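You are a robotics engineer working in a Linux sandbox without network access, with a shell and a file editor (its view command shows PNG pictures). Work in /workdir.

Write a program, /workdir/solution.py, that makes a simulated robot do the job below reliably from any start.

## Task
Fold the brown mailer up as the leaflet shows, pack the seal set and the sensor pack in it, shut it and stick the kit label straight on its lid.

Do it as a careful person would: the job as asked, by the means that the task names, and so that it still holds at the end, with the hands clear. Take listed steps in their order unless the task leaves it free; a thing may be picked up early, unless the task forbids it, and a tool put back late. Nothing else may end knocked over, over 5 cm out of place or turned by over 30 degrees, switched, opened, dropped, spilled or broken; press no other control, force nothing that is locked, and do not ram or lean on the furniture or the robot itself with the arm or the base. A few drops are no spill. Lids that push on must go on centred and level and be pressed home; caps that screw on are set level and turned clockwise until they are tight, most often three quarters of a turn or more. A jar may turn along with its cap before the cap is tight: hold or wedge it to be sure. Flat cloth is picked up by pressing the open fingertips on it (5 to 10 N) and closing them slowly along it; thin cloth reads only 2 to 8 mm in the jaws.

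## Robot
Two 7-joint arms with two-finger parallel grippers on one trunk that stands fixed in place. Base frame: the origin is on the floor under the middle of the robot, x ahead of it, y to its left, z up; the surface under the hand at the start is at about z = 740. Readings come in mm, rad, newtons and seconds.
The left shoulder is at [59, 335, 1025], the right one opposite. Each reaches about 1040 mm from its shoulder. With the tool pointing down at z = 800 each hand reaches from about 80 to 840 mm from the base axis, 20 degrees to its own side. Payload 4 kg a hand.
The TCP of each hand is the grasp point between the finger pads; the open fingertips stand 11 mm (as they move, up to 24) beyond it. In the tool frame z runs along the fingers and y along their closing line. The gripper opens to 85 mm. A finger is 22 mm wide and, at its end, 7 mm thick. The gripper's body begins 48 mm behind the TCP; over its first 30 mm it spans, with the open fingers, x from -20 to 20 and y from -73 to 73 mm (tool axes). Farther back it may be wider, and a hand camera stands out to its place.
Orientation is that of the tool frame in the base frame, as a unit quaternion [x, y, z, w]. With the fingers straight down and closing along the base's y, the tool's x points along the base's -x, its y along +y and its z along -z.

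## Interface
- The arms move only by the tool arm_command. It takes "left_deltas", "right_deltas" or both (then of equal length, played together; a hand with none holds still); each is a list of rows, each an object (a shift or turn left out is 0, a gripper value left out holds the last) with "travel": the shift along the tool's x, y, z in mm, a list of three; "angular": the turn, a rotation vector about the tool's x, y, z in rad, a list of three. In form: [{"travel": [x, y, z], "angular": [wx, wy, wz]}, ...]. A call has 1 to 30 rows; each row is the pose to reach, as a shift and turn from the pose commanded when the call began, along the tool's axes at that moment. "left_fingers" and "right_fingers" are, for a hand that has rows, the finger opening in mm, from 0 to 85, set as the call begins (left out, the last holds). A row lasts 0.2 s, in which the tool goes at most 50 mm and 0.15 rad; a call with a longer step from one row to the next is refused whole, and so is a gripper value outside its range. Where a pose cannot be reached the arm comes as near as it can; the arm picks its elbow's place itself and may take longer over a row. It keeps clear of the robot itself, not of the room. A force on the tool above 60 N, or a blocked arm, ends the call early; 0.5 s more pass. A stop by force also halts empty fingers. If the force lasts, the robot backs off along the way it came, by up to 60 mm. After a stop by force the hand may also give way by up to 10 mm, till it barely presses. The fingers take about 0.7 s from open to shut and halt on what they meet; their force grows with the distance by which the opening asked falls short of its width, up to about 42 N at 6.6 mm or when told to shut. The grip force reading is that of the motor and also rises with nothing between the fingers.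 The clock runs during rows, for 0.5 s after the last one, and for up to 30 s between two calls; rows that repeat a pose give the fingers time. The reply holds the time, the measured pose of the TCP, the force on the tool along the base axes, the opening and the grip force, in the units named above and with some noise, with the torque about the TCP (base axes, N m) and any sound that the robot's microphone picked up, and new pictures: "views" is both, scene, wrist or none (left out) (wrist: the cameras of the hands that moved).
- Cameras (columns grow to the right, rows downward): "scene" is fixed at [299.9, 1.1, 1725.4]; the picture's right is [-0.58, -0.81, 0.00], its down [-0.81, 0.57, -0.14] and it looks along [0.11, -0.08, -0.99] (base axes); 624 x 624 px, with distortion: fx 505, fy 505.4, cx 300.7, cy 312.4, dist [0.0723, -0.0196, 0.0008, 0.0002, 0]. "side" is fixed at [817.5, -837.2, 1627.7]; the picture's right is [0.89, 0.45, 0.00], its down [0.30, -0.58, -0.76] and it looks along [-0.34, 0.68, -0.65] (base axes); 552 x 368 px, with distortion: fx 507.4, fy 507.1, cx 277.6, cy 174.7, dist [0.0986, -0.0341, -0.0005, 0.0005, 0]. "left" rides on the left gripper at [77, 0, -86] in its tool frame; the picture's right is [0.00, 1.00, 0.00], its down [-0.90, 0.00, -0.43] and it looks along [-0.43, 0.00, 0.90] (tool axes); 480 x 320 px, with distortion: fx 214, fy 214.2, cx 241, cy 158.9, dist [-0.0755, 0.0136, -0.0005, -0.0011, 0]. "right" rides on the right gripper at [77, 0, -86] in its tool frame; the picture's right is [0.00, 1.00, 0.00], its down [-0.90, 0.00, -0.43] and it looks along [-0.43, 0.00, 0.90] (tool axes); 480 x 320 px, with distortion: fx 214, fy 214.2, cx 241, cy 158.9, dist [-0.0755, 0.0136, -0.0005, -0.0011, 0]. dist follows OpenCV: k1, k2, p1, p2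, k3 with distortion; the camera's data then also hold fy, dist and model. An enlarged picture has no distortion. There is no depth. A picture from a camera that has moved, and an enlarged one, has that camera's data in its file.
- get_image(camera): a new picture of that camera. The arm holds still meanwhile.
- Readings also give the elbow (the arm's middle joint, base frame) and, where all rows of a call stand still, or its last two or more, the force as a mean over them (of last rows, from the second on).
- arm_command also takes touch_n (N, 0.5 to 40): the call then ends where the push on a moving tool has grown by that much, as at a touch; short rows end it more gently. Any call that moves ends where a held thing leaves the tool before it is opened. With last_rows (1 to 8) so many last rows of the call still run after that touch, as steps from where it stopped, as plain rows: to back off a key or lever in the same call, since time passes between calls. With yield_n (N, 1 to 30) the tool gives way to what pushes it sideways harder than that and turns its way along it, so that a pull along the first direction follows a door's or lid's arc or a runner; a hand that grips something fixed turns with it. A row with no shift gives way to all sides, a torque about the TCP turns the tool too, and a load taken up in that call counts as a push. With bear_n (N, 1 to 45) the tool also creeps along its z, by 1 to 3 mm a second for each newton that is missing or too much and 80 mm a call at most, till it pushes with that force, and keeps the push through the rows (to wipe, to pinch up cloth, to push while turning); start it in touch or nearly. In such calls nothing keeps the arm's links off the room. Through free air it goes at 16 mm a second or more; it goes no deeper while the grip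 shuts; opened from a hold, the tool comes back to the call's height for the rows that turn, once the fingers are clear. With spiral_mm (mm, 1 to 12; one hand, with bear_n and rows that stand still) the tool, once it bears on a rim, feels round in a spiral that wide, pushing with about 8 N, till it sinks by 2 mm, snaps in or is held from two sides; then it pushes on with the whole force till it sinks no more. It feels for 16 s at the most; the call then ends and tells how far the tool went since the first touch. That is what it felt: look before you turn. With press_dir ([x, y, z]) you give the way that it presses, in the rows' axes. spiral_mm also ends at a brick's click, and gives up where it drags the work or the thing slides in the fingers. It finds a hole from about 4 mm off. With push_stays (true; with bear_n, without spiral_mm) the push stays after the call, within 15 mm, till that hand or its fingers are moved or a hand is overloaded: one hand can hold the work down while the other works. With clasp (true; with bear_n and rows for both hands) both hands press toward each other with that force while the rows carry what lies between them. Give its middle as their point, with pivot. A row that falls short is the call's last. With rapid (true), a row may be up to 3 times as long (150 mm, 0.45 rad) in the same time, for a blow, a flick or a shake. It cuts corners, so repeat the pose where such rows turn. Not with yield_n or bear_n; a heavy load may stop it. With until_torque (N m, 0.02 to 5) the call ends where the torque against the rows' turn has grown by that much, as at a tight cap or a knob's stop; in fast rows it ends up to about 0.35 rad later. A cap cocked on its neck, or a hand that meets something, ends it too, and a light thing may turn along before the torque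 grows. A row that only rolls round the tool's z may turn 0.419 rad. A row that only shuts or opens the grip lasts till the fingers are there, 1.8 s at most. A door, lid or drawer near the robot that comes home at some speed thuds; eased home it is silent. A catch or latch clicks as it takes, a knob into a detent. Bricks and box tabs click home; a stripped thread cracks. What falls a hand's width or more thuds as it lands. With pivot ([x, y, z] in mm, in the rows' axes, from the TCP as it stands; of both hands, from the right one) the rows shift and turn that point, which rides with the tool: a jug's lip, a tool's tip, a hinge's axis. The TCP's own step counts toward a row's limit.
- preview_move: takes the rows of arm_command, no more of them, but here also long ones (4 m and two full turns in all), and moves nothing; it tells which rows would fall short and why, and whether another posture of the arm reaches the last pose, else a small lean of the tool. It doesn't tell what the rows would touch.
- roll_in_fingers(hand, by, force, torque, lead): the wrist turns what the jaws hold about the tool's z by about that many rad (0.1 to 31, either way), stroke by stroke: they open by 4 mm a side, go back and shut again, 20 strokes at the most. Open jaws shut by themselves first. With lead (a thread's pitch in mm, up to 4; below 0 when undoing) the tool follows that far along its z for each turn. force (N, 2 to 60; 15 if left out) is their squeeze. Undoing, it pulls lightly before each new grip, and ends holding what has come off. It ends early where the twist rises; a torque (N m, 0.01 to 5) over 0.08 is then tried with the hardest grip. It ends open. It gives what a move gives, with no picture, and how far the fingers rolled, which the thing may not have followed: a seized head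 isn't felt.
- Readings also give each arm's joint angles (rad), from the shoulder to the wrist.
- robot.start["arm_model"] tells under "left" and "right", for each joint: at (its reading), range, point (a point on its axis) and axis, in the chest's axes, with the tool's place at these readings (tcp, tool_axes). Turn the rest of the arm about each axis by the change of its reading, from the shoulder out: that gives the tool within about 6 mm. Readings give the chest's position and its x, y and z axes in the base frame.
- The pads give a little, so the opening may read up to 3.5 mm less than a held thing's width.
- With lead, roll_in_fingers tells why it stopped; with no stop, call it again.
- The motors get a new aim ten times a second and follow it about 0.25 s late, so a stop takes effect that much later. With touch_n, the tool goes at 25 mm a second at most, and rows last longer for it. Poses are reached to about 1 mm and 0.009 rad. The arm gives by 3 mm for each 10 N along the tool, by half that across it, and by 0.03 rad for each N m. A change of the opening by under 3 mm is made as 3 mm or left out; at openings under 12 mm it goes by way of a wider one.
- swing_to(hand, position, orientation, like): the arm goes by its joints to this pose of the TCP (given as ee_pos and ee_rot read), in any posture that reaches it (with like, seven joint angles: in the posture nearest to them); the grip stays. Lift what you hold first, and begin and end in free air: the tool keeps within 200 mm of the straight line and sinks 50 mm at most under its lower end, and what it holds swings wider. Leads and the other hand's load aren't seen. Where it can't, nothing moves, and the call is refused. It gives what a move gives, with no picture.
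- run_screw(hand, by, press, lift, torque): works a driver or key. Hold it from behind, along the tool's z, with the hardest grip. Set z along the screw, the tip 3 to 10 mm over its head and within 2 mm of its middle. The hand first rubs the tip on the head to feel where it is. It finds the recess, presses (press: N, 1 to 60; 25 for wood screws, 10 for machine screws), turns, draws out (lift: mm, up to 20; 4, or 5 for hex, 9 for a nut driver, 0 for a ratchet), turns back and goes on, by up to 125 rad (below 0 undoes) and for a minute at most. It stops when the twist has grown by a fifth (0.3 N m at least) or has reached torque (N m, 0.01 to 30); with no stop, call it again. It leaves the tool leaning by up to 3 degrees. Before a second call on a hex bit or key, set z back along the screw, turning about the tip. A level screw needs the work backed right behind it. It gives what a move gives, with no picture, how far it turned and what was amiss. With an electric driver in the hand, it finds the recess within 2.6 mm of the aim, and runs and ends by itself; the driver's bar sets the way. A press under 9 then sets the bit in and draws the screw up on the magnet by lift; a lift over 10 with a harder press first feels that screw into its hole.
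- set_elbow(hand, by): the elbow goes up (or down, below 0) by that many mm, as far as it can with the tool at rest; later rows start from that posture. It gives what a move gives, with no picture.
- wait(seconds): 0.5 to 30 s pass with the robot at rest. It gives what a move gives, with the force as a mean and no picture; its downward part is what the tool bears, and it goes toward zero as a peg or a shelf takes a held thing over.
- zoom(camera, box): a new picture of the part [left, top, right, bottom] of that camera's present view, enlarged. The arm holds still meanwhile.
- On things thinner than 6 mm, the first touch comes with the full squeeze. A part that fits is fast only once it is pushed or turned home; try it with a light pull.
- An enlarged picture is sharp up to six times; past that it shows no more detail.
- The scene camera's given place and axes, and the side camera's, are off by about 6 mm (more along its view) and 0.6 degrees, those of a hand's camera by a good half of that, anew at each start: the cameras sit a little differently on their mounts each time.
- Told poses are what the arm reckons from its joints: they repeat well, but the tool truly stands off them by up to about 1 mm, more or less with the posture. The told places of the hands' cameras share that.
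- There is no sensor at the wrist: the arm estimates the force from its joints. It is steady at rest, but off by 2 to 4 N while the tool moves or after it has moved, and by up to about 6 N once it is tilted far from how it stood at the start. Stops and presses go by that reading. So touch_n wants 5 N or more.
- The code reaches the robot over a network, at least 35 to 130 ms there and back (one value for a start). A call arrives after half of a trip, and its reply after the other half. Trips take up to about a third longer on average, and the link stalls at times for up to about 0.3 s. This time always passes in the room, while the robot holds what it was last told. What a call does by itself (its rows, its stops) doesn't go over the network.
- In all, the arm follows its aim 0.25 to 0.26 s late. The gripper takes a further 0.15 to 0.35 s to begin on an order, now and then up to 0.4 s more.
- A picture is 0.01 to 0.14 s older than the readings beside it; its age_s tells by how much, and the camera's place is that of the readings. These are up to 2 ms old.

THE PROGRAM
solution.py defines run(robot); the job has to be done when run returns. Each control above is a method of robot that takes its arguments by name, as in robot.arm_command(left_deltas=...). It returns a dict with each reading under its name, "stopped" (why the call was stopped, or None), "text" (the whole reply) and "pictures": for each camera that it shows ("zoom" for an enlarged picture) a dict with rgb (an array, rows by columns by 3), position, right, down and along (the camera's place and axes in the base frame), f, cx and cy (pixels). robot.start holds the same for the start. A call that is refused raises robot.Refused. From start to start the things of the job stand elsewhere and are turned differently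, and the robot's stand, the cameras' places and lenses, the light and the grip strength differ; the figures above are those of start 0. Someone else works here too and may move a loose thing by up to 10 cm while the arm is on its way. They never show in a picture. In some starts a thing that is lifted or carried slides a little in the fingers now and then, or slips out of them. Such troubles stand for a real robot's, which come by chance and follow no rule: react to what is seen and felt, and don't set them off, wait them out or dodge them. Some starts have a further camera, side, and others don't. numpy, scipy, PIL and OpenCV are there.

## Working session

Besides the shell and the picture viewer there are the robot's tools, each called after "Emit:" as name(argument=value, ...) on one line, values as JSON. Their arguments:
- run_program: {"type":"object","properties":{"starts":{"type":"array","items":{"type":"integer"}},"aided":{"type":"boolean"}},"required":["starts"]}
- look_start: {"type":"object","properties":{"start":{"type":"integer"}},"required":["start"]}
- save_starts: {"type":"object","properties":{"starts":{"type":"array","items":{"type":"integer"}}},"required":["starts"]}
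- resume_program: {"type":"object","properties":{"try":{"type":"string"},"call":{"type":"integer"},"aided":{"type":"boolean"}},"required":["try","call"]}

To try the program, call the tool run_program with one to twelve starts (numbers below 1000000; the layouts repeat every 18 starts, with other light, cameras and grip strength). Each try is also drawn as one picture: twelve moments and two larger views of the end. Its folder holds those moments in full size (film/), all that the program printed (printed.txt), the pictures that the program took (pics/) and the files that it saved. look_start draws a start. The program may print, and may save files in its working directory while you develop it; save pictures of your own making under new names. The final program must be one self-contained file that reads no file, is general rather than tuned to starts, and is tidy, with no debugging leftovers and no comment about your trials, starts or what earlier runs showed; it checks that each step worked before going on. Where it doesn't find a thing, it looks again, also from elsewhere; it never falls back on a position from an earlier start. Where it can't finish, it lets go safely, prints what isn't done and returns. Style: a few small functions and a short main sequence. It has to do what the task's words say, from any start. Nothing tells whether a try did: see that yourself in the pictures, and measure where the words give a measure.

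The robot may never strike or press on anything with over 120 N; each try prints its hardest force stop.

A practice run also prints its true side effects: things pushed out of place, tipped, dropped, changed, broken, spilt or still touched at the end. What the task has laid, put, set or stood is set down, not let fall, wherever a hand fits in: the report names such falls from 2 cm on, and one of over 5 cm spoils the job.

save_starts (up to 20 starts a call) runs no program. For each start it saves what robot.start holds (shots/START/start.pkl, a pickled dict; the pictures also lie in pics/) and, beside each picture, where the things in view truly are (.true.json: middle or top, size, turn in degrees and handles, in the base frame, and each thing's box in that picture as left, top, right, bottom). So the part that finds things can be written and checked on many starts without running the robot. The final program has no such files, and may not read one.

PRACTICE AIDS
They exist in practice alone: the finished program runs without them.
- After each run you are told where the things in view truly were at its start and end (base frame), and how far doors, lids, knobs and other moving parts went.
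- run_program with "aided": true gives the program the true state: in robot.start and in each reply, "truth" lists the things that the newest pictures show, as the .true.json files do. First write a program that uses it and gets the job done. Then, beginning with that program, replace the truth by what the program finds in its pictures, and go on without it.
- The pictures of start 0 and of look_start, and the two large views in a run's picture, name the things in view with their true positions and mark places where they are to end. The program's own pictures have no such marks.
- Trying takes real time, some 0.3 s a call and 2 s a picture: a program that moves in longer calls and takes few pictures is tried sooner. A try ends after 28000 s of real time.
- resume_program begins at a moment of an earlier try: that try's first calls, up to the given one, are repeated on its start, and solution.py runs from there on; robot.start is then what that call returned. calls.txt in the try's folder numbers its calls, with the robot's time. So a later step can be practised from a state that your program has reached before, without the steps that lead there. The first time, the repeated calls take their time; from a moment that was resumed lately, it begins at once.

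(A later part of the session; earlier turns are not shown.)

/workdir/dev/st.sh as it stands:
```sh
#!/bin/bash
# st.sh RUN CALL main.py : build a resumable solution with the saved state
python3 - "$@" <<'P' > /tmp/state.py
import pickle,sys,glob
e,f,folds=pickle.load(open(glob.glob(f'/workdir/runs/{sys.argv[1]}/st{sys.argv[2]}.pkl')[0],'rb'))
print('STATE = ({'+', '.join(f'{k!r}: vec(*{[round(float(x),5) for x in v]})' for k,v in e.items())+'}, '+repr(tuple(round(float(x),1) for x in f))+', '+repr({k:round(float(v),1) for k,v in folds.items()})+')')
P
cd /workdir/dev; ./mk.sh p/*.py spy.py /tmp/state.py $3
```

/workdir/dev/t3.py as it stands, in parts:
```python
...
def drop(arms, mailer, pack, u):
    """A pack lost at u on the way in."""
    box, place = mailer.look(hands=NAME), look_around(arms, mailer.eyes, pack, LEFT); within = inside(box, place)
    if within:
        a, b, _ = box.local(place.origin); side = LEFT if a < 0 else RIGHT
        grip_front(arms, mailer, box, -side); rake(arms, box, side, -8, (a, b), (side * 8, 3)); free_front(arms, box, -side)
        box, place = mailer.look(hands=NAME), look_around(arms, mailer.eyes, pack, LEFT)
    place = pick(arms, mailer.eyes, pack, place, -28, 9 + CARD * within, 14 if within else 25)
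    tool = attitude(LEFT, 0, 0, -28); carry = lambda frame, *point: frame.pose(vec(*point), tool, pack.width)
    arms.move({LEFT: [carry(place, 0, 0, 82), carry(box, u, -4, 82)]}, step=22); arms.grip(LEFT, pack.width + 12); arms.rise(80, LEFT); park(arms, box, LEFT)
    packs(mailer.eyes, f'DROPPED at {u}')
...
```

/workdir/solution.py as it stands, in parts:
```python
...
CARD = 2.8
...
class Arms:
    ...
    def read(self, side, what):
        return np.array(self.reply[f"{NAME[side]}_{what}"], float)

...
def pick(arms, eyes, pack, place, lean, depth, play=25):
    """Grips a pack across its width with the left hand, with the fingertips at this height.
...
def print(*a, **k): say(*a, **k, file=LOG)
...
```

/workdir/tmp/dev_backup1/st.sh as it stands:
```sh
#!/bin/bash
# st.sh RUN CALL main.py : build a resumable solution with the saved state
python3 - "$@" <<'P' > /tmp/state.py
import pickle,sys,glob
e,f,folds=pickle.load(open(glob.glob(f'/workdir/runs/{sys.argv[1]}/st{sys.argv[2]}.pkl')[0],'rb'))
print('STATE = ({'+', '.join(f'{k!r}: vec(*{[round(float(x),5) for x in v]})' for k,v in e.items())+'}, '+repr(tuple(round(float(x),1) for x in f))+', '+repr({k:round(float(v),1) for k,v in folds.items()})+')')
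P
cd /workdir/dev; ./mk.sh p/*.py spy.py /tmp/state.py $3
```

```bash
cd /workdir/dev; cat p/h_lid.py p/i_label.py p/z_run.py; cat spy.py t1.py
```

```text
# ---------------------------------------------------------------- shutting the lid

HINGE = vec(0, 51.5, 58.5)
LID = 99.7


def slope(angle):
    """Toward the front wall and up by an angle."""
    return arc(0, -V, 1, angle)


def corner(tool, toward):
    """From the middle of the shut fingertips to their corner that leads in a direction."""
    return tool @ (np.sign(toward @ tool) * (11, 7, 0))


def astride(box, side, u, up, ahead, opening):
    """Jaws on either side of the raised lid, with the front finger's tip so far ahead of it."""
    point = HINGE + side * u * U + up * slope(85) + ahead * slope(-5)
    return box.pose(point, attitude(side, 90, 58, -5), opening, -V)


def free_wing(arms, box, side):
    arms.move({side: [astride(box, side, 55, 60, 58, 70)] * 5}, fingers={side: 70})
    arms.move({side: [astride(box, side, 110, 95, 58, 70), astride(box, side, 160, 130, 58, 70)]})


def pinch_wing(arms, box, side):
    """Sweeps a wing forward and pinches it flat to the lid, so that it springs back square.
    Tells whether the jaws hold both."""
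    at = lambda beyond, up, ahead: astride(box, side, 77 + beyond, up, ahead, 50)
    for _ in range(3):
        arms.move({side: [at(85, 100, 25), at(85, 90, -30), at(18, 58, -30)]}, fingers={side: 50})
        arms.move({side: [at(18, 58, 10), at(14, 58, 22), at(0, 58, 28), at(-18, 58, 26), at(-30, 58, 20)]}, step=10)
        arms.move({side: [astride(box, side, 52, 57, 2, 3)] * 6}, fingers={side: 0.5})
        if 4.5 < arms.read(side, "grip_width") < 15:
            return True
        free_wing(arms, box, side)
    return False


def bend_tuck(arms, box):
    """Pushes the tuck forward over the top of the raised lid."""
    crease, tool = HINGE + LID * slope(85) + 25 * U, attitude(RIGHT, 0, 45)
    at = lambda a, radius=34: box.pose(crease + radius * slope(85 - a) - corner(tool, slope(-5 - a)), tool)
    way_in = [box.pose(vec(130, 60, 230), tool), box.pose(vec(100, 80, 215), tool), at(-25)]
    arms.move({RIGHT: way_in}, fingers={RIGHT: 0})
    arms.move({RIGHT: [at(a) for a in steps(-25, 120, 10)]}, step=12)
    arms.move({RIGHT: [at(100), at(70, 40), at(45, 50), box.pose(vec(80, 60, 230), tool)]})


def grip_lid(arms, mailer):
    """Takes the raised lid between the left hand's jaws; tells whether it is in them."""
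    arms.move({LEFT: astride(mailer.frame, LEFT, 160, 130, 30, 60)}, fingers={LEFT: 60})
    box = mailer.look("lid", hands=[RIGHT])
    ahead = 80 * sin(mailer.folds["back"] + mailer.folds["lid"] - 95)
    way_in = [astride(box, LEFT, u, up, ahead + 30, 60) for u, up in ((160, 130), (42, 80))]
    arms.move({LEFT: way_in}, step=20)
    arms.move({LEFT: [astride(box, LEFT, 42, 80, ahead + 1.5, 3)] * 6}, fingers={LEFT: 0.5})
    if arms.read(LEFT, "grip_width") > 1.5:
        return True
    arms.grip(LEFT, 60)
    arms.move({LEFT: way_in[::-1]})
    return False


def fold_lid(arms, mailer, place):
    """Slides the mailer to a place by its lid, and folds the lid's wings and tuck forward."""
    if not grip_lid(arms, mailer):
        return False
    arms.move({LEFT: astride(place, LEFT, 42, 80, 1.5, 3)}, step=8)
    arms.move({RIGHT: astride(place, RIGHT, 160, 130, 30, 60)})
    right = pinch_wing(arms, place, RIGHT)
    arms.grip(LEFT, 50, 4)
    both = right and pinch_wing(arms, place, LEFT)
    free_wing(arms, place, RIGHT)
    if both:
        bend_tuck(arms, place)
        mailer.expect(103, "left wing", "right wing")
        mailer.expect(56, "tuck")
    free_wing(arms, place, LEFT)
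    park(arms, place)
    mailer.frame = place
    mailer.look("tuck", hands=NAME)
    return both and mailer.folds["tuck"] > 42


def shut_lid(arms, mailer, place):
    """The left hand lowers the lid by its hinge while the right steers the tuck in behind the front wall."""
    def clamp(lid, behind=0, above=0):
        lean = 12.3 + 0.93 * lid
        return box.pose(vec(6, 49.5 + 3.8 * sin(lean) + behind, 51 + above), attitude(LEFT, 90, 20, lean), 60, V)

    def tuck(lid, bend, radius, gap=0, lean=-17):
        tool, normal = attitude(RIGHT, 0, 22, lean), slope(lid - bend + 90)
        point = HINGE + LID * slope(lid) + radius * slope(lid - bend) + (CARD / 2 + gap) * normal
        return box.pose(point - corner(tool, V - UP), tool)
    box = bring(arms, mailer, place)
    arms.move({RIGHT: [box.pose(vec(160, 20, 230), attitude(RIGHT, 30, 25)), tuck(80, 55, 13, 50, 0)],
               LEFT: box.pose(vec(-190, 110, 170), attitude(LEFT, 90, 25, 25))}, fingers={RIGHT: 0, LEFT: 60})
    arms.move({RIGHT: [tuck(a, 55, 13, np.interp(a, (55, 80), (0, 10)), 0) for a in steps(80, 34, 4)]}, step=10)
    arms.move({LEFT: [clamp(36, 50, 50), clamp(36, 25, 10)]})
    arms.move({LEFT: clamp(37)}, step=8)
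    arms.move({RIGHT: [tuck(40, 50, 13, 10, 0), tuck(40, 50, 36, 10)]})
    arms.move({RIGHT: [tuck(41, a, np.interp(a, (60, 120), (36, 33))) for a in steps(50, 123, 8)]}, step=8)
    for lid, bend, radius in ((30, 123, 33), (22, 114, 29)):
        arms.move({LEFT: [clamp(lid - 3)] * 2, RIGHT: tuck(lid, bend, radius)}, step=5)
    arms.move({RIGHT: tuck(22, 114, 25, 20)}, step=5)
    for lid in (10, 3, -3):
        arms.move({LEFT: [clamp(lid)] * 2}, step=5)
    arms.move({RIGHT: box.pose(vec(160, -50, 160), attitude(RIGHT, 0, 22)),
               LEFT: [clamp(5, 8), clamp(5, 20, 100)]})
    park(arms, box)
    mailer.expect(90, "lid", "tuck")
    mailer.look("lid", hands=NAME)
    return mailer.folds["lid"] > 86


# ---------------------------------------------------------------- the label

def see_label(arms, eyes, label):
    """Where exactly the label is, seen from close above where it was, or else looked for anew."""
    for _ in range(4):
        arms.move({RIGHT: [label.pose(vec(0, -15, 170), attitude(RIGHT))] * 2}, fingers={RIGHT: 30})
        found = eyes.find(LABEL, [eyes.take("right")], label, 150)
        if found and found.distance(label) < 20:
            return found
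        label = found or look_around(arms, eyes, LABEL, RIGHT)
    raise Failed("could not find the kit label")


def take_label(arms, label):
    """Pinches the label's free corner from the side and peels it off. Returns the hand's angle to it."""
    grip = label.shifted(vec(14, -23, 0), -np.clip(wrap(label.yaw + 85), 0, 16))
    at = lambda *by: grip.pose(LABEL.top * UP + by, attitude(RIGHT, 0, 82))
    arms.move({RIGHT: [grip.pose(vec(60, -30, 180), attitude(RIGHT, 0, 40)), at(50, -10, 50), at(42, 0, 0)]})
    arms.move({RIGHT: at(0, 0, 0)}, step=12)
    arms.grip(RIGHT, 0, 6)
    peel = lambda v, z: at(*grip.axes.T @ label.axes @ vec(0, v, z))
    arms.move({RIGHT: peel(-8, 8)}, step=4, carrying=True)
    arms.move({RIGHT: peel(-50, 40)}, step=8, carrying=True)
    arms.move({RIGHT: peel(-50, 85)}, carrying=True)
    return grip.yaw - label.yaw


def on_lid(frame, u, v, z, opening=0):
    """The left hand with its fingertips flat to the shut lid, so far above it."""
    return frame.pose(vec(u, v, 57.5 + v / 40 + z), attitude(LEFT, 90, 0, -1.5), opening)


def see_on_lid(eyes, thing, box):
    """The frame of the label on the lid, or None."""
    label = eyes.find(thing, [eyes.take("scene", box.world(59 * UP), 130), eyes.take("left")], box, 110)
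    if label is None or not inside(box, label):
        return None
    return Frame(label.x, label.y, box.yaw + wrap(label.yaw - box.yaw, 180))


def lay_label(arms, eyes, goal, skew):
    """Rests the label's far edge on the lid and shifts it till it lies square. Then pins it there and
    slides the lower finger out from under it."""
    hand, tool = goal, turn(V, -25) @ turn(UP, skew) @ attitude(RIGHT, 0, 90)
    at = lambda u, z: hand.pose(vec(11 + u, -22, 57 + z), tool)
    on = lambda u, z: on_lid(goal, u, 0, z, 44)
    arms.move({RIGHT: at(-1, 60), LEFT: on(-107, 80)}, fingers={LEFT: 44}, carrying=True)
    for _ in range(5):
        arms.move({RIGHT: [at(-1, 19), at(0, 13), at(0, 13)]}, step=8)
        seen = see_on_lid(eyes, HELD_LABEL, goal)
        if seen is None or (abs(seen.yaw - goal.yaw) < 1 and seen.distance(goal) < 4):
            break
        hand = goal.shifted(seen.local(hand.origin), hand.yaw - seen.yaw)
    if seen:
        arms.move({LEFT: on(-24, 25)}, step=8)
        arms.move({LEFT: [on(-24, z) for z in (8, 4, 2, 0, -2, -4, -7)]}, step=6)
    arms.move({RIGHT: [at(0, 17)] * 5}, fingers={RIGHT: 13})
    arms.move({RIGHT: at(34, 17)}, step=4)
    arms.move({RIGHT: at(110, 110), LEFT: [on(-24, 10)] * 2})
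    arms.rise(60, LEFT)


def label_on_lid(arms, mailer):
    """Takes the hands away and returns the frame of the label on the lid, or None."""
    park(arms, mailer.frame)
    return see_on_lid(mailer.eyes, STUCK_LABEL, mailer.look(hands=NAME))


def bring_label(arms, mailer, dispenser):
    """Takes the label from the dispenser and lays it across the lid, to the right of the middle.
    It is aimed a little clockwise, since it turns back as the finger slides out."""
    skew = take_label(arms, see_label(arms, mailer.eyes, dispenser))
    near = mailer.look().shifted(vec(31, -23, 0), skew).pose(vec(120, 0, 170), attitude(RIGHT, 0, 82))
    arms.move({RIGHT: near}, step=22, carrying=True)
    lay_label(arms, mailer.eyes, mailer.look(hands=[LEFT]).shifted(19 * U, -1), skew)
    return label_on_lid(arms, mailer)


def stick_label(arms, mailer, dispenser):
    """Lays the label on the lid, pats it down all over and checks that it sits straight."""
    label = label_on_lid(arms, mailer) or bring_label(arms, mailer, dispenser)
    if label is None:
        return False
    arms.move({LEFT: [on_lid(label, -15, 0, 60), on_lid(label, -15, 0, 10)]}, fingers={LEFT: 0})
    pat = (8, 4, 2, 0, -2, -4, -4, -4, 8)
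    for u in (-15, 1, 17):
        arms.move({LEFT: [on_lid(label, u, v, z) for v in (0, 14, 28, -14, -28) for z in pat]})
    arms.rise(60, LEFT)
    label = label_on_lid(arms, mailer)
    if label and abs(label.yaw - mailer.frame.yaw) > 5:
        raise Failed("the label is on the lid but not straight")
    return label is not None


# ---------------------------------------------------------------- the job

# What is done, by which step, at which of the planned places, and with what.
JOB = (("turn the mailer square", drag, "turn"),
       ("fold the front wall", fold_front, "front"),
       ("fold the back wall", fold_back, "back"),
       ("fold the right ears in", fold_ears, "ears", RIGHT),
       ("fold the left ears in", fold_ears, "ears", LEFT),
       ("set the walls upright", square_walls, "ears"),
       ("lock the right side", roll_side, "side", RIGHT),
       ("lock the left side", roll_side, "box", LEFT),
       ("pack the seal set", pack_in, "box", SEAL_SET, 29),
       ("pack the sensor pack", pack_in, "box", SENSOR_PACK, 39),
       ("fold the lid's flaps", fold_lid, "lid"),
       ("shut the lid", shut_lid, "lid"),
       ("stick the label on", stick_label, "label"))


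def run(robot):
    arms, undone = Arms(robot), [what for what, *_ in JOB]
    try:
        get_ready(arms)
        mailer, places = make_room(arms, Eyes(robot))
        for what, step, place, *details in JOB:
            insist(what, step, arms, mailer, places[place], *details)
            undone.remove(what)
    except (Failed, robot.Refused) as trouble:
        print(f"Stopped: {trouble}. Not done: {', '.join(undone)}.")
        let_go(arms)




# ======== dev only
import time, pickle
from PIL import Image
np.set_printoptions(precision=1, suppress=True, linewidth=200)
SHORT = {'front wall':'F','back wall':'B','lid':'lid','tuck flap':'tuck','left front ear':'lfe','right front ear':'rfe','left back ear':'lbe','right back ear':'rbe',
 'left outer wall':'lO','left wall top':'lT','left inner wall':'lI','right outer wall':'rO','right wall top':'rT','right inner wall':'rI','left lid wing':'lW','right lid wing':'rW'}
class Spy:
    def __init__(s, robot):
        s.r = robot; s.start = robot.start; s.Refused = robot.Refused; s.T = {}; s.new = {}; s.calls = 0; s.n = 0; s.still = False; s.last = robot.start; s.note(robot.start)
    def note(s, r):
        if r.get('truth') and r.get('pictures'):
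            s.new = {**(s.new if s.still else {}), **{t['name']: t for t in r['truth']}}; s.T.update(s.new); s.still = True
        elif not r.get('pictures'): s.still = False
    def __getattr__(s, name):
        def call(**a):
            r = getattr(s.r, name)(**a); s.calls += 1; s.note(r)
            if 'left_ee_pos' in r: s.last = r
            if name in ('arm_command', 'swing_to'):
                extra = [l for l in r['text'].split('\n') if not l.startswith(('t:', 'left_', 'right_', 'chest', 'truth')) and 'joints allow' not in l]
                t = ' | '.join(l for l in extra if not l.startswith('stops so far')).replace("the force on the tool changed by as much as was asked; the commanded pose now lies on the row's line, as far along as the tool got", 'touch').replace('; the commanded pose is now the measured one', '').replace('the held thing left the tool', 'left')
                t = re.sub(r'hand out of reach, approached as far as the arm can: row \d+ |\(1 is at the shoulder\)', '', t)
                if t and not re.fullmatch(r'stopped in row \d+ \(\w+ hand\): left', t): print(f'   !#{s.calls} {where()}', t[:150])
                say(s.calls, where(), *[f"{n[0]} {np.array(r[n+'_ee_pos']).round()} " + ' '.join(f'{q:.2f}' for q in r[n+'_joint angles']) + f" F{np.array(r[n+'_force']).round()} w{r[n+'_grip_width']:.0f} g{r[n+'_grip_force']:.0f} |" for n in ('left','right')], file=JOINTS)
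            return r
        return call
    def folds(s):
        return ' '.join(f"{v}={s.new['brown mailer ' + k]['now']:.0f}" for k, v in SHORT.items() if 'brown mailer ' + k in s.new and abs(s.new['brown mailer ' + k]['now']) > 2.5)
    def true_frame(s):
        T = s.new
        if 'brown mailer' not in T: return None
        m = T['brown mailer']; A, B = [(0, 0)], [m['centre'][:2]]
        for n, p in (('front wall', (0,-51.5)), ('back wall', (0,51.5)), ('left outer wall', (-88,0)), ('right outer wall', (88,0))):
            if 'brown mailer ' + n in T: A.append(p); B.append(T['brown mailer ' + n]['pivot'][:2])
        A = np.array(A, float) @ [1, 1j]; B = np.array(B, float) @ [1, 1j]
        z = ((B - B.mean()) * np.conj(A - A.mean())).sum() + 6000 * np.exp(1j * np.radians(m['yaw'])); z /= abs(z)
        o = B.mean() - z * A.mean()
        return Frame(o.real, o.imag, np.degrees(np.angle(z)))
def where():
    import sys
    f = sys._getframe(1)
    while f and f.f_code.co_name in ('call', 'swing', 'move', 'grip', 'bear', 'rise', 'follow', 'where', 'look', 'find', '<lambda>', 'wrapped', '<dictcomp>'): f = f.f_back
    return f'{f.f_code.co_name}:{f.f_lineno}'
def fs(f): return 'None' if f is None else f'({f.x:.0f},{f.y:.0f},{f.yaw:.0f})'
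def instrument(robot):
    global G
    G = Spy(robot); look0, find0, room0, insist0 = Mailer.look, Eyes.find, Table.room, insist
    def look(self, *doubtful, **k):
        f = look0(self, *doubtful, **k); t = G.true_frame()
        err = vec(*t.local(f.origin)[:2], wrap(f.yaw - t.yaw)) if t else ''
        if doubtful or not t or np.abs(err).max() > 2.5: print(f" #{G.calls} t{G.last['t']:.0f} {where()} {fs(f)} err{err}", *[f'{c}~{self.folds[c]:.0f}' for c in doubtful], '|', G.folds())
        pickle.dump((self.eyes.errors, (f.x, f.y, f.yaw), self.folds), open(f'st{G.calls}.pkl', 'wb'))
        return f
    def find(self, thing, *a, **k):
        f = find0(self, thing, *a, **k); t = G.T.get(thing.name)
        err = vec(f.x - t['centre'][0], f.y - t['centre'][1], wrap(f.yaw - t['yaw'] - 90 * (thing.name != 'kit label'), 180)) if t and f else ''
        if not (t and f) or np.abs(err).max() > 3 or thing.name == 'kit label': print(f" #{G.calls} {where()} {thing.name[:4]} {fs(f)} err{err}")
        return f
    def room(table, *a):
        p = room0(table, *a); print('room', fs(p), end=' '); cv2.imwrite('taken.png', np.uint8(table.taken * 255)); return p
    def insist_(what, step, *a):
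        def counted(*b):
            try: r = step(*b)
            except Bumped: print(f'   BUMPED #{G.calls}', what); raise
            if not r: print(f'   RETRY #{G.calls}', what)
            return r
        return insist0(what, counted, *a)
    Mailer.look, Eyes.find, Table.room = look, find, room; globals()['insist'] = insist_
    return G

LOG = open('log.txt', 'w', buffering=1); say = print; JOINTS = open('joints.txt', 'w', buffering=1)
def print(*a, **k): say(*a, **k, file=LOG)
def resume(robot, path):
    robot = instrument(robot); arms, eyes = Arms(robot), Eyes(robot)
    robot.start = dict(robot.start, pictures=dict(scene=robot.r.get_image(camera='scene')['pictures']['scene'])); G.calls += 1
    eyes.errors, f, folds = path
    mailer = Mailer(eyes, Frame(*f)); mailer.folds = folds
    return arms, eyes, mailer
def hands(arms, box, name=''):
    print(f"  {name} #{G.calls}", *[f"{'LR'[h>0]}{box.local(arms.tip(h))} F{box.axes.T @ arms.read(h,'force')} w{float(arms.read(h,'grip_width')):.0f}" for h in NAME])
def peek(eyes, name='', cams=('scene', 'left', 'right')):
    for c in cams: eyes.take(c)
    t = G.true_frame(); print('   ', name, fs(t), G.folds()); return t
def trace(arms, eyes, mailer, names, cams=('scene', 'left', 'right')):
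    """After every move made from these functions: the truth and the hands."""
    move0 = Arms.move
    def move(self, *a, **k):
        r = move0(self, *a, **k); import sys; f = sys._getframe(1)
        if f.f_code.co_name in names:
            for c in cams: eyes.take(c)
            t = G.true_frame() or mailer.frame; side = list(a[0])[0]
            print(f'  {f.f_code.co_name[:5]}:{f.f_lineno} {fs(t)} {t.local(self.tip(side))} F{(t.axes.T @ self.read(side, "force")).round()} w{float(self.read(side, "grip_width")):.0f}', re.sub(SKIP, '', G.folds()))
        return r
    Arms.move = move
SKIP = 'xxx'
run0 = run
def run(robot):
    run0(instrument(robot))
    say(open('log.txt').read().split('\n')[-2][:200])
```

Emit:
resume_program(try="083_start117", call=299, aided=true)

```text
start 117: the program crashed; ended at 582 s after 14 calls; force stops 0; side effects: none; picture: runs/084_start117/film.png
truly, at the start (base frame, mm): brown mailer middle [436.0, -105.0, 741.0], turned -83.0 degrees; seal set middle [527.0, 307.0, 748.0], turned -28.0 degrees; brown mailer inside top [440.0, -105.0, 743.0], turned -83.0 degrees; sensor pack middle [298.0, 138.0, 748.0], turned 33.0 degrees; kit label middle [617.0, -364.0, 815.0], turned -115.0 degrees; brown mailer left back ear middle [501.0, 11.0, 741.0], turned to 0.0 degrees (shut 90.0, open 0.0); brown mailer left lid wing middle [582.0, 11.0, 741.0], turned to 0.0 degrees (shut 90.0, open 0.0); brown mailer left inner wall middle [414.0, 73.0, 741.0], turned to -0.0 degrees (shut 90.0, open 0.0); brown mailer left wall top middle [418.0, 42.0, 741.0], turned to -0.0 degrees (shut 90.0, open 0.0); brown mailer left outer wall middle [422.0, 11.0, 741.0], turned to -0.0 degrees (shut 90.0, open 0.0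); leaflet middle [780.0, 22.0, 873.0], turned -81.0 degrees; brown mailer lid middle [593.0, -86.0, 741.0], turned to -0.0 degrees (shut 90.0, open 0.0); brown mailer back wall middle [516.0, -96.0, 741.0], turned to -0.0 degrees (shut 90.0, open 0.0); brown mailer right outer wall middle [450.0, -221.0, 741.0], turned to -0.0 degrees (shut 90.0, open 0.0); brown mailer left front ear middle [345.0, -8.0, 741.0], turned to -0.0 degrees (shut 90.0, open 0.0); brown mailer right front ear middle [371.0, -221.0, 741.0], turned to -0.0 degrees (shut 90.0, open 0.0)
truly, at the end (base frame, mm): brown mailer middle [457.0, 3.0, 741.0], turned -90.0 degrees; seal set middle [538.0, 310.0, 748.0], turned 2.0 degrees; brown mailer inside top [461.0, 3.0, 743.0], turned -90.0 degrees; sensor pack middle [639.0, 399.0, 748.0], turned 1.0 degrees; kit label middle [617.0, -364.0, 815.0], turned -115.0 degrees; brown mailer right lid wing middle [512.0, -94.0, 849.0], turned to 0.0 degrees (shut 90.0, open 0.0); brown mailer right wall top middle [457.0, -82.0, 799.0], turned to 75.8 degrees (shut 90.0, open 0.0); brown mailer right outer wall middle [457.0, -85.0, 770.0], turned to 89.7 degrees (shut 90.0, open 0.0); brown mailer right inner wall middle [457.0, -78.0, 772.0], turned to 103.3 degrees (shut 90.0, open 0.0); brown mailer right front ear middle [428.0, -82.0, 769.0], turned to 89.5 degrees (shut 90.0, open 0.0); brown mailer right back ear middle [486.0, -82.0, 769.0], turned to 89.5 degrees (shut 90.0, open 0.0); brown mailer tuck flap middle [516.0, 3.0, 923.0], turned to 1.0 degrees (shut 90.0, open 0.0); brown mailer lid middle [512.0, 3.0, 848.0], turned to -2.8 degrees (shut 90.0, open 0.0); brown mailer left lid wing middle [512.0, 101.0, 849.0], turned to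 0.8 degrees (shut 90.0, open 0.0); label dispenser middle [694.0, -400.0, 797.0], turned -115.0 degrees; brown mailer front wall middle [405.0, 3.0, 770.0], turned to 89.6 degrees (shut 90.0, open 0.0)
truly, parts that move: brown mailer left back ear turns from 90 (shut) to 0 (open) degrees: 0 at the start, -45.9 to 170.6 on the way, 89.5 at the end; brown mailer left lid wing turns from 90 (shut) to 0 (open) degrees: 0 at the start, 0 to 1 on the way, 0.8 at the end; brown mailer left inner wall turns from 90 (shut) to 0 (open) degrees: -0 at the start, -0 to 137.6 on the way, 101.7 at the end; brown mailer left wall top turns from 90 (shut) to 0 (open) degrees: -0 at the start, -0.4 to 80.4 on the way, 77.4 at the end; brown mailer left outer wall turns from 90 (shut) to 0 (open) degrees: -0 at the start, -3.6 to 90.6 on the way, 89.6 at the end; brown mailer lid turns from 90 (shut) to 0 (open) degrees: -0 at the start, -5.7 to 40.9 on the way, -2.8 at the end; brown mailer back wall turns from 90 (shut) to 0 (open) degrees: -0 at the start, -1.4 to 155.9 on the way, 89.3 at the end; brown mailer right outer wall turns from 90 (shut) to 0 (open) degrees: -0 at the start, -1.3 to 90.5 on the way, 89.7 at the end
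Traceback (most recent call last):
  File "solution.py", line 1450, in run
    drop(arms, mailer, pack, u)
    ~~~~^^^^^^^^^^^^^^^^^^^^^^^
  File "solution.py", line 1443, in drop
    arms.move({LEFT: [carry(place, 0, 0, 82), carry(box, u, -4, 82)]}, step=22); arms.grip(LEFT, pack.width + 12); arms.rise(80, LEFT); park(arms, box, LEFT)
                      ~~~~~^^^^^^^^^^^^^^^^^
  File "solution.py", line 1442, in <lambda>
    tool = attitude(LEFT, 0, 0, -28); carry = lambda frame, *point: frame.pose(vec(*point), tool, pack.width)
                                                                    ^^^^^^^^^^
AttributeError: 'NoneType' object has no attribute 'pose'
```

```bash
cd /workdir; cat runs/084_start117/log.txt; cat runs/084_start117/joints.txt; ls runs/084_start117/pics; grep -n "" runs/083_start117/calls.txt | sed -n 295,312p | cut -c1-150; cat runs/083_start117/log.txt | tail -30
```

```text
 #7 look_around:593 seal (541,394,-90) err[-0.1 -3.7  0.2]
5 look_around:592 l [ 492.  330. 1043.] -0.21 0.08 -0.22 1.85 0.02 0.87 -0.01 F[-1.  0.  1.] w0 g22 | r [ 456. -266.  963.] -0.33 0.34 -0.29 1.81 -0.29 1.04 0.21 F[-1.  0. -2.] w30 g0 |
8 close_in:676 l [530. 394. 838.] -0.34 0.50 -0.19 2.21 -0.04 -0.04 0.23 F[-3.  1.  1.] w75 g0 | r [ 456. -266.  963.] -0.33 0.34 -0.29 1.81 -0.29 1.04 0.21 F[ 1. -0. -2.] w30 g0 |
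10 pick:693 l [530. 398. 792.] -0.34 0.63 -0.18 2.23 -0.02 -0.19 0.24 F[-1. -1.  1.] w75 g0 | r [ 456. -266.  963.] -0.33 0.34 -0.29 1.81 -0.29 1.04 0.21 F[ 1. -0. -2.] w30 g0 |
11 pick:694 l [530. 397. 768.] -0.34 0.70 -0.17 2.24 -0.01 -0.27 0.25 F[-2. -1.  1.] w75 g0 | r [ 456. -266.  963.] -0.33 0.34 -0.29 1.81 -0.29 1.04 0.21 F[ 1. -0. -2.] w30 g0 |
12 pick:695 l [530. 397. 768.] -0.34 0.70 -0.17 2.24 -0.01 -0.27 0.25 F[-2. -0.  1.] w45 g0 | r [ 456. -266.  963.] -0.33 0.34 -0.29 1.81 -0.29 1.04 0.21 F[ 1. -0. -2.] w30 g0 |
13 pick:697 l [530. 397. 768.] -0.34 0.70 -0.17 2.24 -0.01 -0.27 0.25 F[-2. -1.  1.] w75 g0 | r [ 456. -266.  963.] -0.33 0.34 -0.29 1.81 -0.29 1.04 0.21 F[ 1. -0. -3.] w30 g0 |
14 pick:698 l [530. 397. 910.] -0.41 0.33 -0.25 2.12 -0.03 0.22 0.22 F[-1. -1. -0.] w75 g0 | r [ 456. -266.  963.] -0.33 0.34 -0.29 1.81 -0.29 1.04 0.21 F[ 0. -0. -2.] w30 g0 |
343_right.json
343_right.png
344_scene.json
344_scene.png
345_zoom.json
345_zoom.png
346_left.json
346_left.png
347_right.json
347_right.png
349_scene.json
349_scene.png
350_left.json
350_left.png
352_left.json
352_left.png
295:295 560.8 s arm_command
296:296 565.8 s swing_to
297:297 565.9 s zoom
298:298 566.0 s get_image
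299:299 566.1 s get_image
300:300 566.7 s zoom
301:301 566.8 s get_image
302:302 566.9 s get_image
303:303 569.0 s arm_command
304:304 569.1 s get_image
305:305 569.2 s get_image
306:306 571.7 s arm_command
307:307 571.8 s get_image
308:308 574.5 s arm_command
309:309 576.1 s arm_command
310:310 578.3 s arm_command
311:311 580.3 s arm_command
312:312 582.6 s arm_command
 #302 t566 bring:902 (456,2,-90) err | 
 #305 look_around:588 seal (541,394,-90) err
 #307 close_in:672 seal (540,397,-90) err
   RETRY #312 pack the seal set
 #315 t583 bring:902 (457,2,-90) err | 
 #318 look_around:588 seal (538,307,-88) err
 #320 close_in:672 seal (537,309,-88) err
 #326 t596 pack_in:1036 (457,2,-90) err | 
 #335 t615 pack_in:1044 (456,2,-90) err | 
 #337 lies_well:1015 seal (459,30,-90) err
 #342 t626 bring:902 (456,2,-90) err | 
 #345 look_around:588 sens (638,395,-90) err
 #347 close_in:672 sens (638,398,-89) err
 #353 t640 pack_in:1036 (457,2,-90) err | 
 #362 t656 pack_in:1044 (456,2,-90) err | 
 #364 lies_well:1015 sens (459,-35,-89) err
 #369 t670 grip_lid:1102 (457,2,-90) err lid~-2 | 
 #393 t722 fold_lid:1131 (424,92,-88) err tuck~57 | 
 #396 t722 bring:902 (424,92,-87) err | 
 #415 t760 shut_lid:1162 (418,92,-86) err lid~90 | 
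 #421 t764 label_on_lid:1231 (418,92,-86) err | 
 #423 see_on_lid:1200 kit  None err
 #425 see_label:1172 kit  (616,-365,-115) err
 #432 t781 bring_label:1238 (416,91,-86) err | 
 #435 t785 bring_label:1240 (418,92,-86) err | 
 #439 see_on_lid:1200 kit  (419,74,-87) err
 #451 t817 label_on_lid:1231 (418,92,-86) err | 
 #453 see_on_lid:1200 kit  (420,70,-85) err
 #467 t865 label_on_lid:1231 (419,91,-86) err | 
 #469 see_on_lid:1200 kit  (420,70,-85) err
```

```bash
cd /workdir/dev; python3 - <<'E'
s=open('t3.py').read()
s=s.replace("""    place = pick(arms, mailer.eyes, pack, place, -28, 9 + CARD * within, 14 if within else 25)
""","""    place = pick(arms, mailer.eyes, pack, place, -28, 9 + CARD * within, 14 if within else 25)
    if place is None: print('no pick'); return drop(arms, mailer, pack, u) if G.calls < 900 else None
""")
open('t3.py','w').write(s)
E
./st.sh 083_start117 299 t3.py; ls ../runs/083_start117/st*.pkl | tr '\n' ' '; grep STATE ../solution.py | head -2
```

```text
../runs/083_start117/st105.pkl ../runs/083_start117/st113.pkl ../runs/083_start117/st127.pkl ../runs/083_start117/st128.pkl ../runs/083_start117/st130.pkl ../runs/083_start117/st136.pkl ../runs/083_start117/st138.pkl ../runs/083_start117/st141.pkl ../runs/083_start117/st145.pkl ../runs/083_start117/st156.pkl ../runs/083_start117/st157.pkl ../runs/083_start117/st159.pkl ../runs/083_start117/st162.pkl ../runs/083_start117/st166.pkl ../runs/083_start117/st177.pkl ../runs/083_start117/st178.pkl ../runs/083_start117/st180.pkl ../runs/083_start117/st183.pkl ../runs/083_start117/st187.pkl ../runs/083_start117/st198.pkl ../runs/083_start117/st199.pkl ../runs/083_start117/st20.pkl ../runs/083_start117/st201.pkl ../runs/083_start117/st205.pkl ../runs/083_start117/st222.pkl ../runs/083_start117/st251.pkl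 ../runs/083_start117/st252.pkl ../runs/083_start117/st254.pkl ../runs/083_start117/st258.pkl ../runs/083_start117/st275.pkl ../runs/083_start117/st299.pkl ../runs/083_start117/st302.pkl ../runs/083_start117/st315.pkl ../runs/083_start117/st326.pkl ../runs/083_start117/st335.pkl ../runs/083_start117/st342.pkl ../runs/083_start117/st353.pkl ../runs/083_start117/st362.pkl ../runs/083_start117/st369.pkl ../runs/083_start117/st393.pkl ../runs/083_start117/st396.pkl ../runs/083_start117/st415.pkl ../runs/083_start117/st421.pkl ../runs/083_start117/st432.pkl ../runs/083_start117/st435.pkl ../runs/083_start117/st451.pkl ../runs/083_start117/st467.pkl ../runs/083_start117/st54.pkl ../runs/083_start117/st56.pkl ../runs/083_start117/st63.pkl ../runs/083_start117/st64.pkl ../runs/083_start117/st66.pkl ../runs/083_start117/st74.pkl ../runs/083_start117/st84.pkl ../runs/083_start117/st85.pkl ../runs/083_start117/st87.pkl ../runs/083_start117/st93.pkl ../runs/083_start117/st95.pkl STATE = ({'scene': vec(*[-0.53456, 0.48661, 10.9787, 0.00041, -0.00194, -0.00613]), 'left': vec(*[-1.35884, 0.64244, 2.67062, -0.00778, 0.00597, -0.00054]), 'right': vec(*[0.90404, -1.86723, 6.83003, 0.00058, -0.00225, 0.00328])}, (456.0, 1.8, -89.8), {'front': 89.0, 'left front ear': 89.0, 'right front ear': 89.0, 'back': 89.0, 'lid': -2.4, 'left back ear': 89.0, 'right back ear': 89.0, 'right outer': 90.0, 'right top': 81.0, 'right inner': 98.0, 'left outer': 90.0, 'left top': 81.0, 'left inner': 98.0})
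    arms, eyes, mailer = resume(robot, STATE)
```

Emit:
resume_program(try="083_start117", call=299, aided=true)

```text
start 117: the program crashed; ended at 742 s after 123 calls; force stops 1, the hardest at 60 N; side effects: sk box front is still touched; picture: runs/085_start117/film.png
truly, at the start (base frame, mm): brown mailer middle [436.0, -105.0, 741.0], turned -83.0 degrees; seal set middle [527.0, 307.0, 748.0], turned -28.0 degrees; brown mailer inside top [440.0, -105.0, 743.0], turned -83.0 degrees; sensor pack middle [298.0, 138.0, 748.0], turned 33.0 degrees; kit label middle [617.0, -364.0, 815.0], turned -115.0 degrees; brown mailer left back ear middle [501.0, 11.0, 741.0], turned to 0.0 degrees (shut 90.0, open 0.0); brown mailer left lid wing middle [582.0, 11.0, 741.0], turned to 0.0 degrees (shut 90.0, open 0.0); brown mailer left inner wall middle [414.0, 73.0, 741.0], turned to -0.0 degrees (shut 90.0, open 0.0); brown mailer left wall top middle [418.0, 42.0, 741.0], turned to -0.0 degrees (shut 90.0, open 0.0); brown mailer left outer wall middle [422.0, 11.0, 741.0], turned to -0.0 degrees (shut 90.0, open 0.0); leaflet middle [780.0, 22.0, 873.0], turned -81.0 degrees; brown mailer lid middle [593.0, -86.0, 741.0], turned to -0.0 degrees (shut 90.0, open 0.0); brown mailer back wall middle [516.0, -96.0, 741.0], turned to -0.0 degrees (shut 90.0, open 0.0); brown mailer right outer wall middle [450.0, -221.0, 741.0], turned to -0.0 degrees (shut 90.0, open 0.0); brown mailer left front ear middle [345.0, -8.0, 741.0], turned to -0.0 degrees (shut 90.0, open 0.0); brown mailer right front ear middle [371.0, -221.0, 741.0], turned to -0.0 degrees (shut 90.0, open 0.0)
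truly, at the end (base frame, mm): brown mailer middle [458.0, 8.0, 749.0], turned -88.0 degrees; seal set middle [462.0, -32.0, 759.0], turned 1.0 degrees; brown mailer inside top [462.0, 9.0, 751.0], turned -88.0 degrees; sensor pack middle [639.0, 399.0, 748.0], turned 1.0 degrees; kit label middle [617.0, -364.0, 815.0], turned -115.0 degrees; brown mailer front wall middle [406.0, 7.0, 776.0], turned to 90.0 degrees (shut 90.0, open 0.0); brown mailer lid middle [511.0, 12.0, 857.0], turned to -2.4 degrees (shut 90.0, open 0.0); brown mailer left wall top middle [454.0, 94.0, 806.0], turned to 77.3 degrees (shut 90.0, open 0.0); brown mailer left inner wall middle [455.0, 90.0, 779.0], turned to 101.8 degrees (shut 90.0, open 0.0); brown mailer tuck flap middle [512.0, 13.0, 932.0], turned to 1.0 degrees (shut 90.0, open 0.0); brown mailer left outer wall middle [455.0, 97.0, 777.0], turned to 89.6 degrees (shut 90.0, open 0.0); brown mailer left back ear middle [484.0, 95.0, 776.0], turned to 89.5 degrees (shut 90.0, open 0.0); brown mailer right lid wing middle [514.0, -86.0, 859.0], turned to 0.0 degrees (shut 90.0, open 0.0); brown mailer right wall top middle [460.0, -76.0, 808.0], turned to 75.8 degrees (shut 90.0, open 0.0); brown mailer back wall middle [510.0, 10.0, 779.0], turned to 89.5 degrees (shut 90.0, open 0.0); brown mailer right inner wall middle [460.0, -73.0, 781.0], turned to 103.3 degrees (shut 90.0, open 0.0)
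truly, parts that move: brown mailer left back ear turns from 90 (shut) to 0 (open) degrees: 0 at the start, 0 to 89.5 on the way, 89.5 at the end; brown mailer left lid wing turns from 90 (shut) to 0 (open) degrees: 0 at the start, 0 to 0.8 on the way, 0.8 at the end; brown mailer left inner wall turns from 90 (shut) to 0 (open) degrees: -0 at the start, -0 to 101.8 on the way, 101.8 at the end; brown mailer left wall top turns from 90 (shut) to 0 (open) degrees: -0 at the start, -0 to 77.4 on the way, 77.3 at the end; brown mailer left outer wall turns from 90 (shut) to 0 (open) degrees: -0 at the start, -0 to 89.6 on the way, 89.6 at the end; brown mailer lid turns from 90 (shut) to 0 (open) degrees: -0 at the start, -2.8 to -0 on the way, -2.4 at the end; brown mailer back wall turns from 90 (shut) to 0 (open) degrees: -0 at the start, -0 to 89.5 on the way, 89.5 at the end; brown mailer right outer wall turns from 90 (shut) to 0 (open) degrees: -0 at the start, -0 to 89.7 on the way, 89.7 at the end
Traceback (most recent call last):
  File "solution.py", line 1451, in run
    drop(arms, mailer, pack, u)
    ~~~~^^^^^^^^^^^^^^^^^^^^^^^
  File "solution.py", line 1442, in drop
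    if place is None: print('no pick'); return drop(arms, mailer, pack, u) if G.calls < 900 else None
                                               ~~~~^^^^^^^^^^^^^^^^^^^^^^^
  File "solution.py", line 1439, in drop
    grip_front(arms, mailer, box, -side); rake(arms, box, side, -8, (a, b), (side * 8, 3)); free_front(arms, box, -side)
                                          ~~~~^^^^^^^^^^^^^^^^^^^^^^^^^^^^^^^^^^^^^^^^^^^^
  File "solution.py", line 1034, in rake
    park(arms, box, side)
    ~~~~^^^^^^^^^^^^^^^^^
  File "solution.py", line 530, in park
    arms.relax({side: box.pose(vec(side * 260, 0, 200), attitude(side, 0, 20)) for side in sides or NAME})
    ~~~~~~~~~~^^^^^^^^^^^^^^^^^^^^^^^^^^^^^^^^^^^^^^^^^^^^^^^^^^^^^^^^^^^^^^^^^^^^^^^^^^^^^^^^^^^^^^^^^^^^
  File "solution.py", line 511, in relax
    self.move({side: (pose[0], self.aim[side][1]) for side, pose in poses.items()}, **options)
    ~~~~~~~~~^^^^^^^^^^^^^^^^^^^^^^^^^^^^^^^^^^^^^^^^^^^^^^^^^^^^^^^^^^^^^^^^^^^^^^^^^^^^^^^^^
  File "solution.py", line 478, in move
    raise Bumped("a hand ran into something")
<run_path>.Bumped: a hand ran into something
```

```bash
cd /workdir; cat runs/085_start117/log.txt; tail -32 runs/085_start117/joints.txt | sed -E 's/(-?[0-9]\.[0-9]{2} ){7}//g'
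```

```text
 #7 look_around:593 seal (541,394,-90) err[-0.1 -3.7  0.2]
no pick
    DROPPED at -117 (457,3,-90) lid=-3 lfe=90 rfe=90 lO=90 lT=77 lI=102 rO=90 rT=76 rI=103
       seal [-116.   -6.    8.] 0 sens [-396.  182.    8.] 1
   !#41 rake:1030 stopped in row 10 (left hand): touch
    mended (457,3,-90) lfe=90 rfe=90 lO=90 lT=77 lI=102 rO=90 rT=76 rI=103
       seal [27.  4. 11.] 1 sens [-396.  182.    8.] 1
   !#86 rake:1030 stopped in row 2 (right hand): the force on the tool changed by as much as was asked (hand on the other arm); the commanded pose now lies on the row's
   !#104 pick:694 stopped in row 5 (left hand): touch
no pick
   !#120 rake:1030 stopped in row 2 (right hand): the force on the tool changed by as much as was asked (hand on the other arm); the commanded pose now lies on the row's
   !#123 relax:511 stopped in row 2 (left hand): the force on the tool passed its limit at 60 N (the readings are from after the stop)
69 relax:514 l [454. 271. 963.] F[0. 2. 0.] w57 g0 | r [ 456. -266.  963.] F[-1.  1. -2.] w30 g0 |
76 look_around:592 l [ 492.  330. 1043.] F[-1. -1. -1.] w57 g0 | r [ 456. -266.  963.] F[-0.  1. -2.] w30 g0 |
80 grip_front:890 l [404.  74. 862.] F[-1. -0. -1.] w50 g0 | r [ 456. -266.  963.] F[-1.  0. -2.] w30 g0 |
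82 grip_front:892 l [405.  43. 793.] F[1. 1. 1.] w50 g0 | r [ 456. -266.  963.] F[-0. -0. -2.] w30 g0 |
83 grip_front:893 l [405.  43. 793.] F[0. 1. 1.] w3 g25 | r [ 456. -266.  963.] F[-0. -0. -2.] w30 g0 |
84 grip_front:894 l [405.  44. 793.] F[-0. -2.  8.] w3 g26 | r [ 456. -266.  963.] F[-1. -1. -2.] w30 g0 |
85 rake:1029 l [405.  45. 792.] F[-3.  2. 10.] w3 g25 | r [463. -24. 829.] F[ 2. -2.  3.] w0 g24 |
86 rake:1030 l [405.  45. 792.] F[-1. -0. -0.] w3 g25 | r [462. -23. 829.] F[ 0. -0.  0.] w0 g25 |
87 rake:1032 l [405.  52. 793.] F[-5. 15.  2.] w3 g24 | r [462. -12. 829.] F[  4. -18.   8.] w0 g24 |
88 rake:1033 l [407.  51. 805.] F[-10.  16.  25.] w3 g24 | r [457.  -9. 878.] F[  8. -19. -24.] w0 g24 |
89 relax:511 l [405.  45. 793.] F[ 0. -0.  1.] w3 g25 | r [ 451. -251.  970.] F[-1.  3.  0.] w0 g24 |
90 relax:514 l [405.  45. 793.] F[-0. -2.  0.] w3 g25 | r [ 457. -266.  963.] F[-1.  2. -2.] w0 g24 |
91 free_front:900 l [405.  45. 795.] F[-0. -1. -0.] w30 g0 | r [ 457. -266.  963.] F[-1.  2. -2.] w0 g24 |
92 free_front:901 l [375. 160. 893.] F[-0. -1.  1.] w30 g0 | r [ 457. -266.  963.] F[-1.  2. -2.] w0 g24 |
93 relax:511 l [454. 269. 964.] F[-2. -2. -0.] w30 g0 | r [ 457. -266.  963.] F[-1.  2. -2.] w0 g24 |
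94 relax:514 l [454. 270. 963.] F[ 1.  0. -1.] w30 g0 | r [ 457. -266.  963.] F[-1.  2. -2.] w0 g24 |
98 look_around:592 l [ 491.  330. 1043.] F[-2. -0. -0.] w30 g0 | r [ 457. -266.  963.] F[-0.  2. -2.] w0 g24 |
101 close_in:676 l [453. -27. 839.] F[-2. -2.  1.] w64 g0 | r [ 457. -266.  963.] F[ 0.  1. -1.] w0 g24 |
103 pick:693 l [450. -28. 792.] F[ 0. -0.  1.] w64 g0 | r [ 457. -266.  963.] F[ 0.  1. -1.] w0 g24 |
104 pick:694 l [450. -28. 784.] F[-1.  0.  1.] w64 g0 | r [ 457. -266.  963.] F[-0.  1. -1.] w0 g24 |
105 pick:697 l [450. -27. 784.] F[-1. -2. -0.] w64 g0 | r [ 457. -266.  963.] F[-0.  1. -1.] w0 g24 |
106 pick:698 l [450. -27. 908.] F[-1. -1.  1.] w64 g0 | r [ 457. -266.  963.] F[-0.  1. -1.] w0 g24 |
110 look_around:592 l [ 490.  330. 1044.] F[-2.  2. -1.] w64 g0 | r [ 457. -266.  963.] F[ 0.  1. -2.] w0 g24 |
114 grip_front:890 l [405.  76. 864.] F[-2. -0.  1.] w50 g0 | r [ 457. -266.  963.] F[-0.  1. -2.] w0 g25 |
116 grip_front:892 l [405.  45. 794.] F[-1. -0.  0.] w50 g0 | r [ 457. -266.  963.] F[-0.  2. -2.] w0 g24 |
117 grip_front:893 l [406.  45. 793.] F[-0. -1.  0.] w3 g25 | r [ 457. -266.  963.] F[-0.  2. -2.] w0 g24 |
118 grip_front:894 l [405.  45. 793.] F[ 0. -3.  9.] w3 g25 | r [ 457. -266.  963.] F[-0.  1. -2.] w0 g24 |
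119 rake:1029 l [405.  45. 793.] F[-2.  0.  9.] w3 g25 | r [463. -26. 828.] F[ 1. -3.  5.] w0 g24 |
120 rake:1030 l [405.  45. 793.] F[-0. -2.  2.] w3 g25 | r [463. -26. 827.] F[ 0. -0. -0.] w0 g24 |
121 rake:1032 l [406.  52. 794.] F[-6. 17.  1.] w3 g25 | r [463. -14. 824.] F[  4. -19.   8.] w0 g24 |
122 rake:1033 l [408.  52. 806.] F[-11.  19.  23.] w3 g25 | r [458.  -8. 878.] F[ 10. -18. -23.] w0 g24 |
123 relax:511 l [404.  48. 799.] F[-1. -0. -1.] w3 g25 | r [459.  -5. 889.] F[ 1. -1.  2.] w0 g24 |
```

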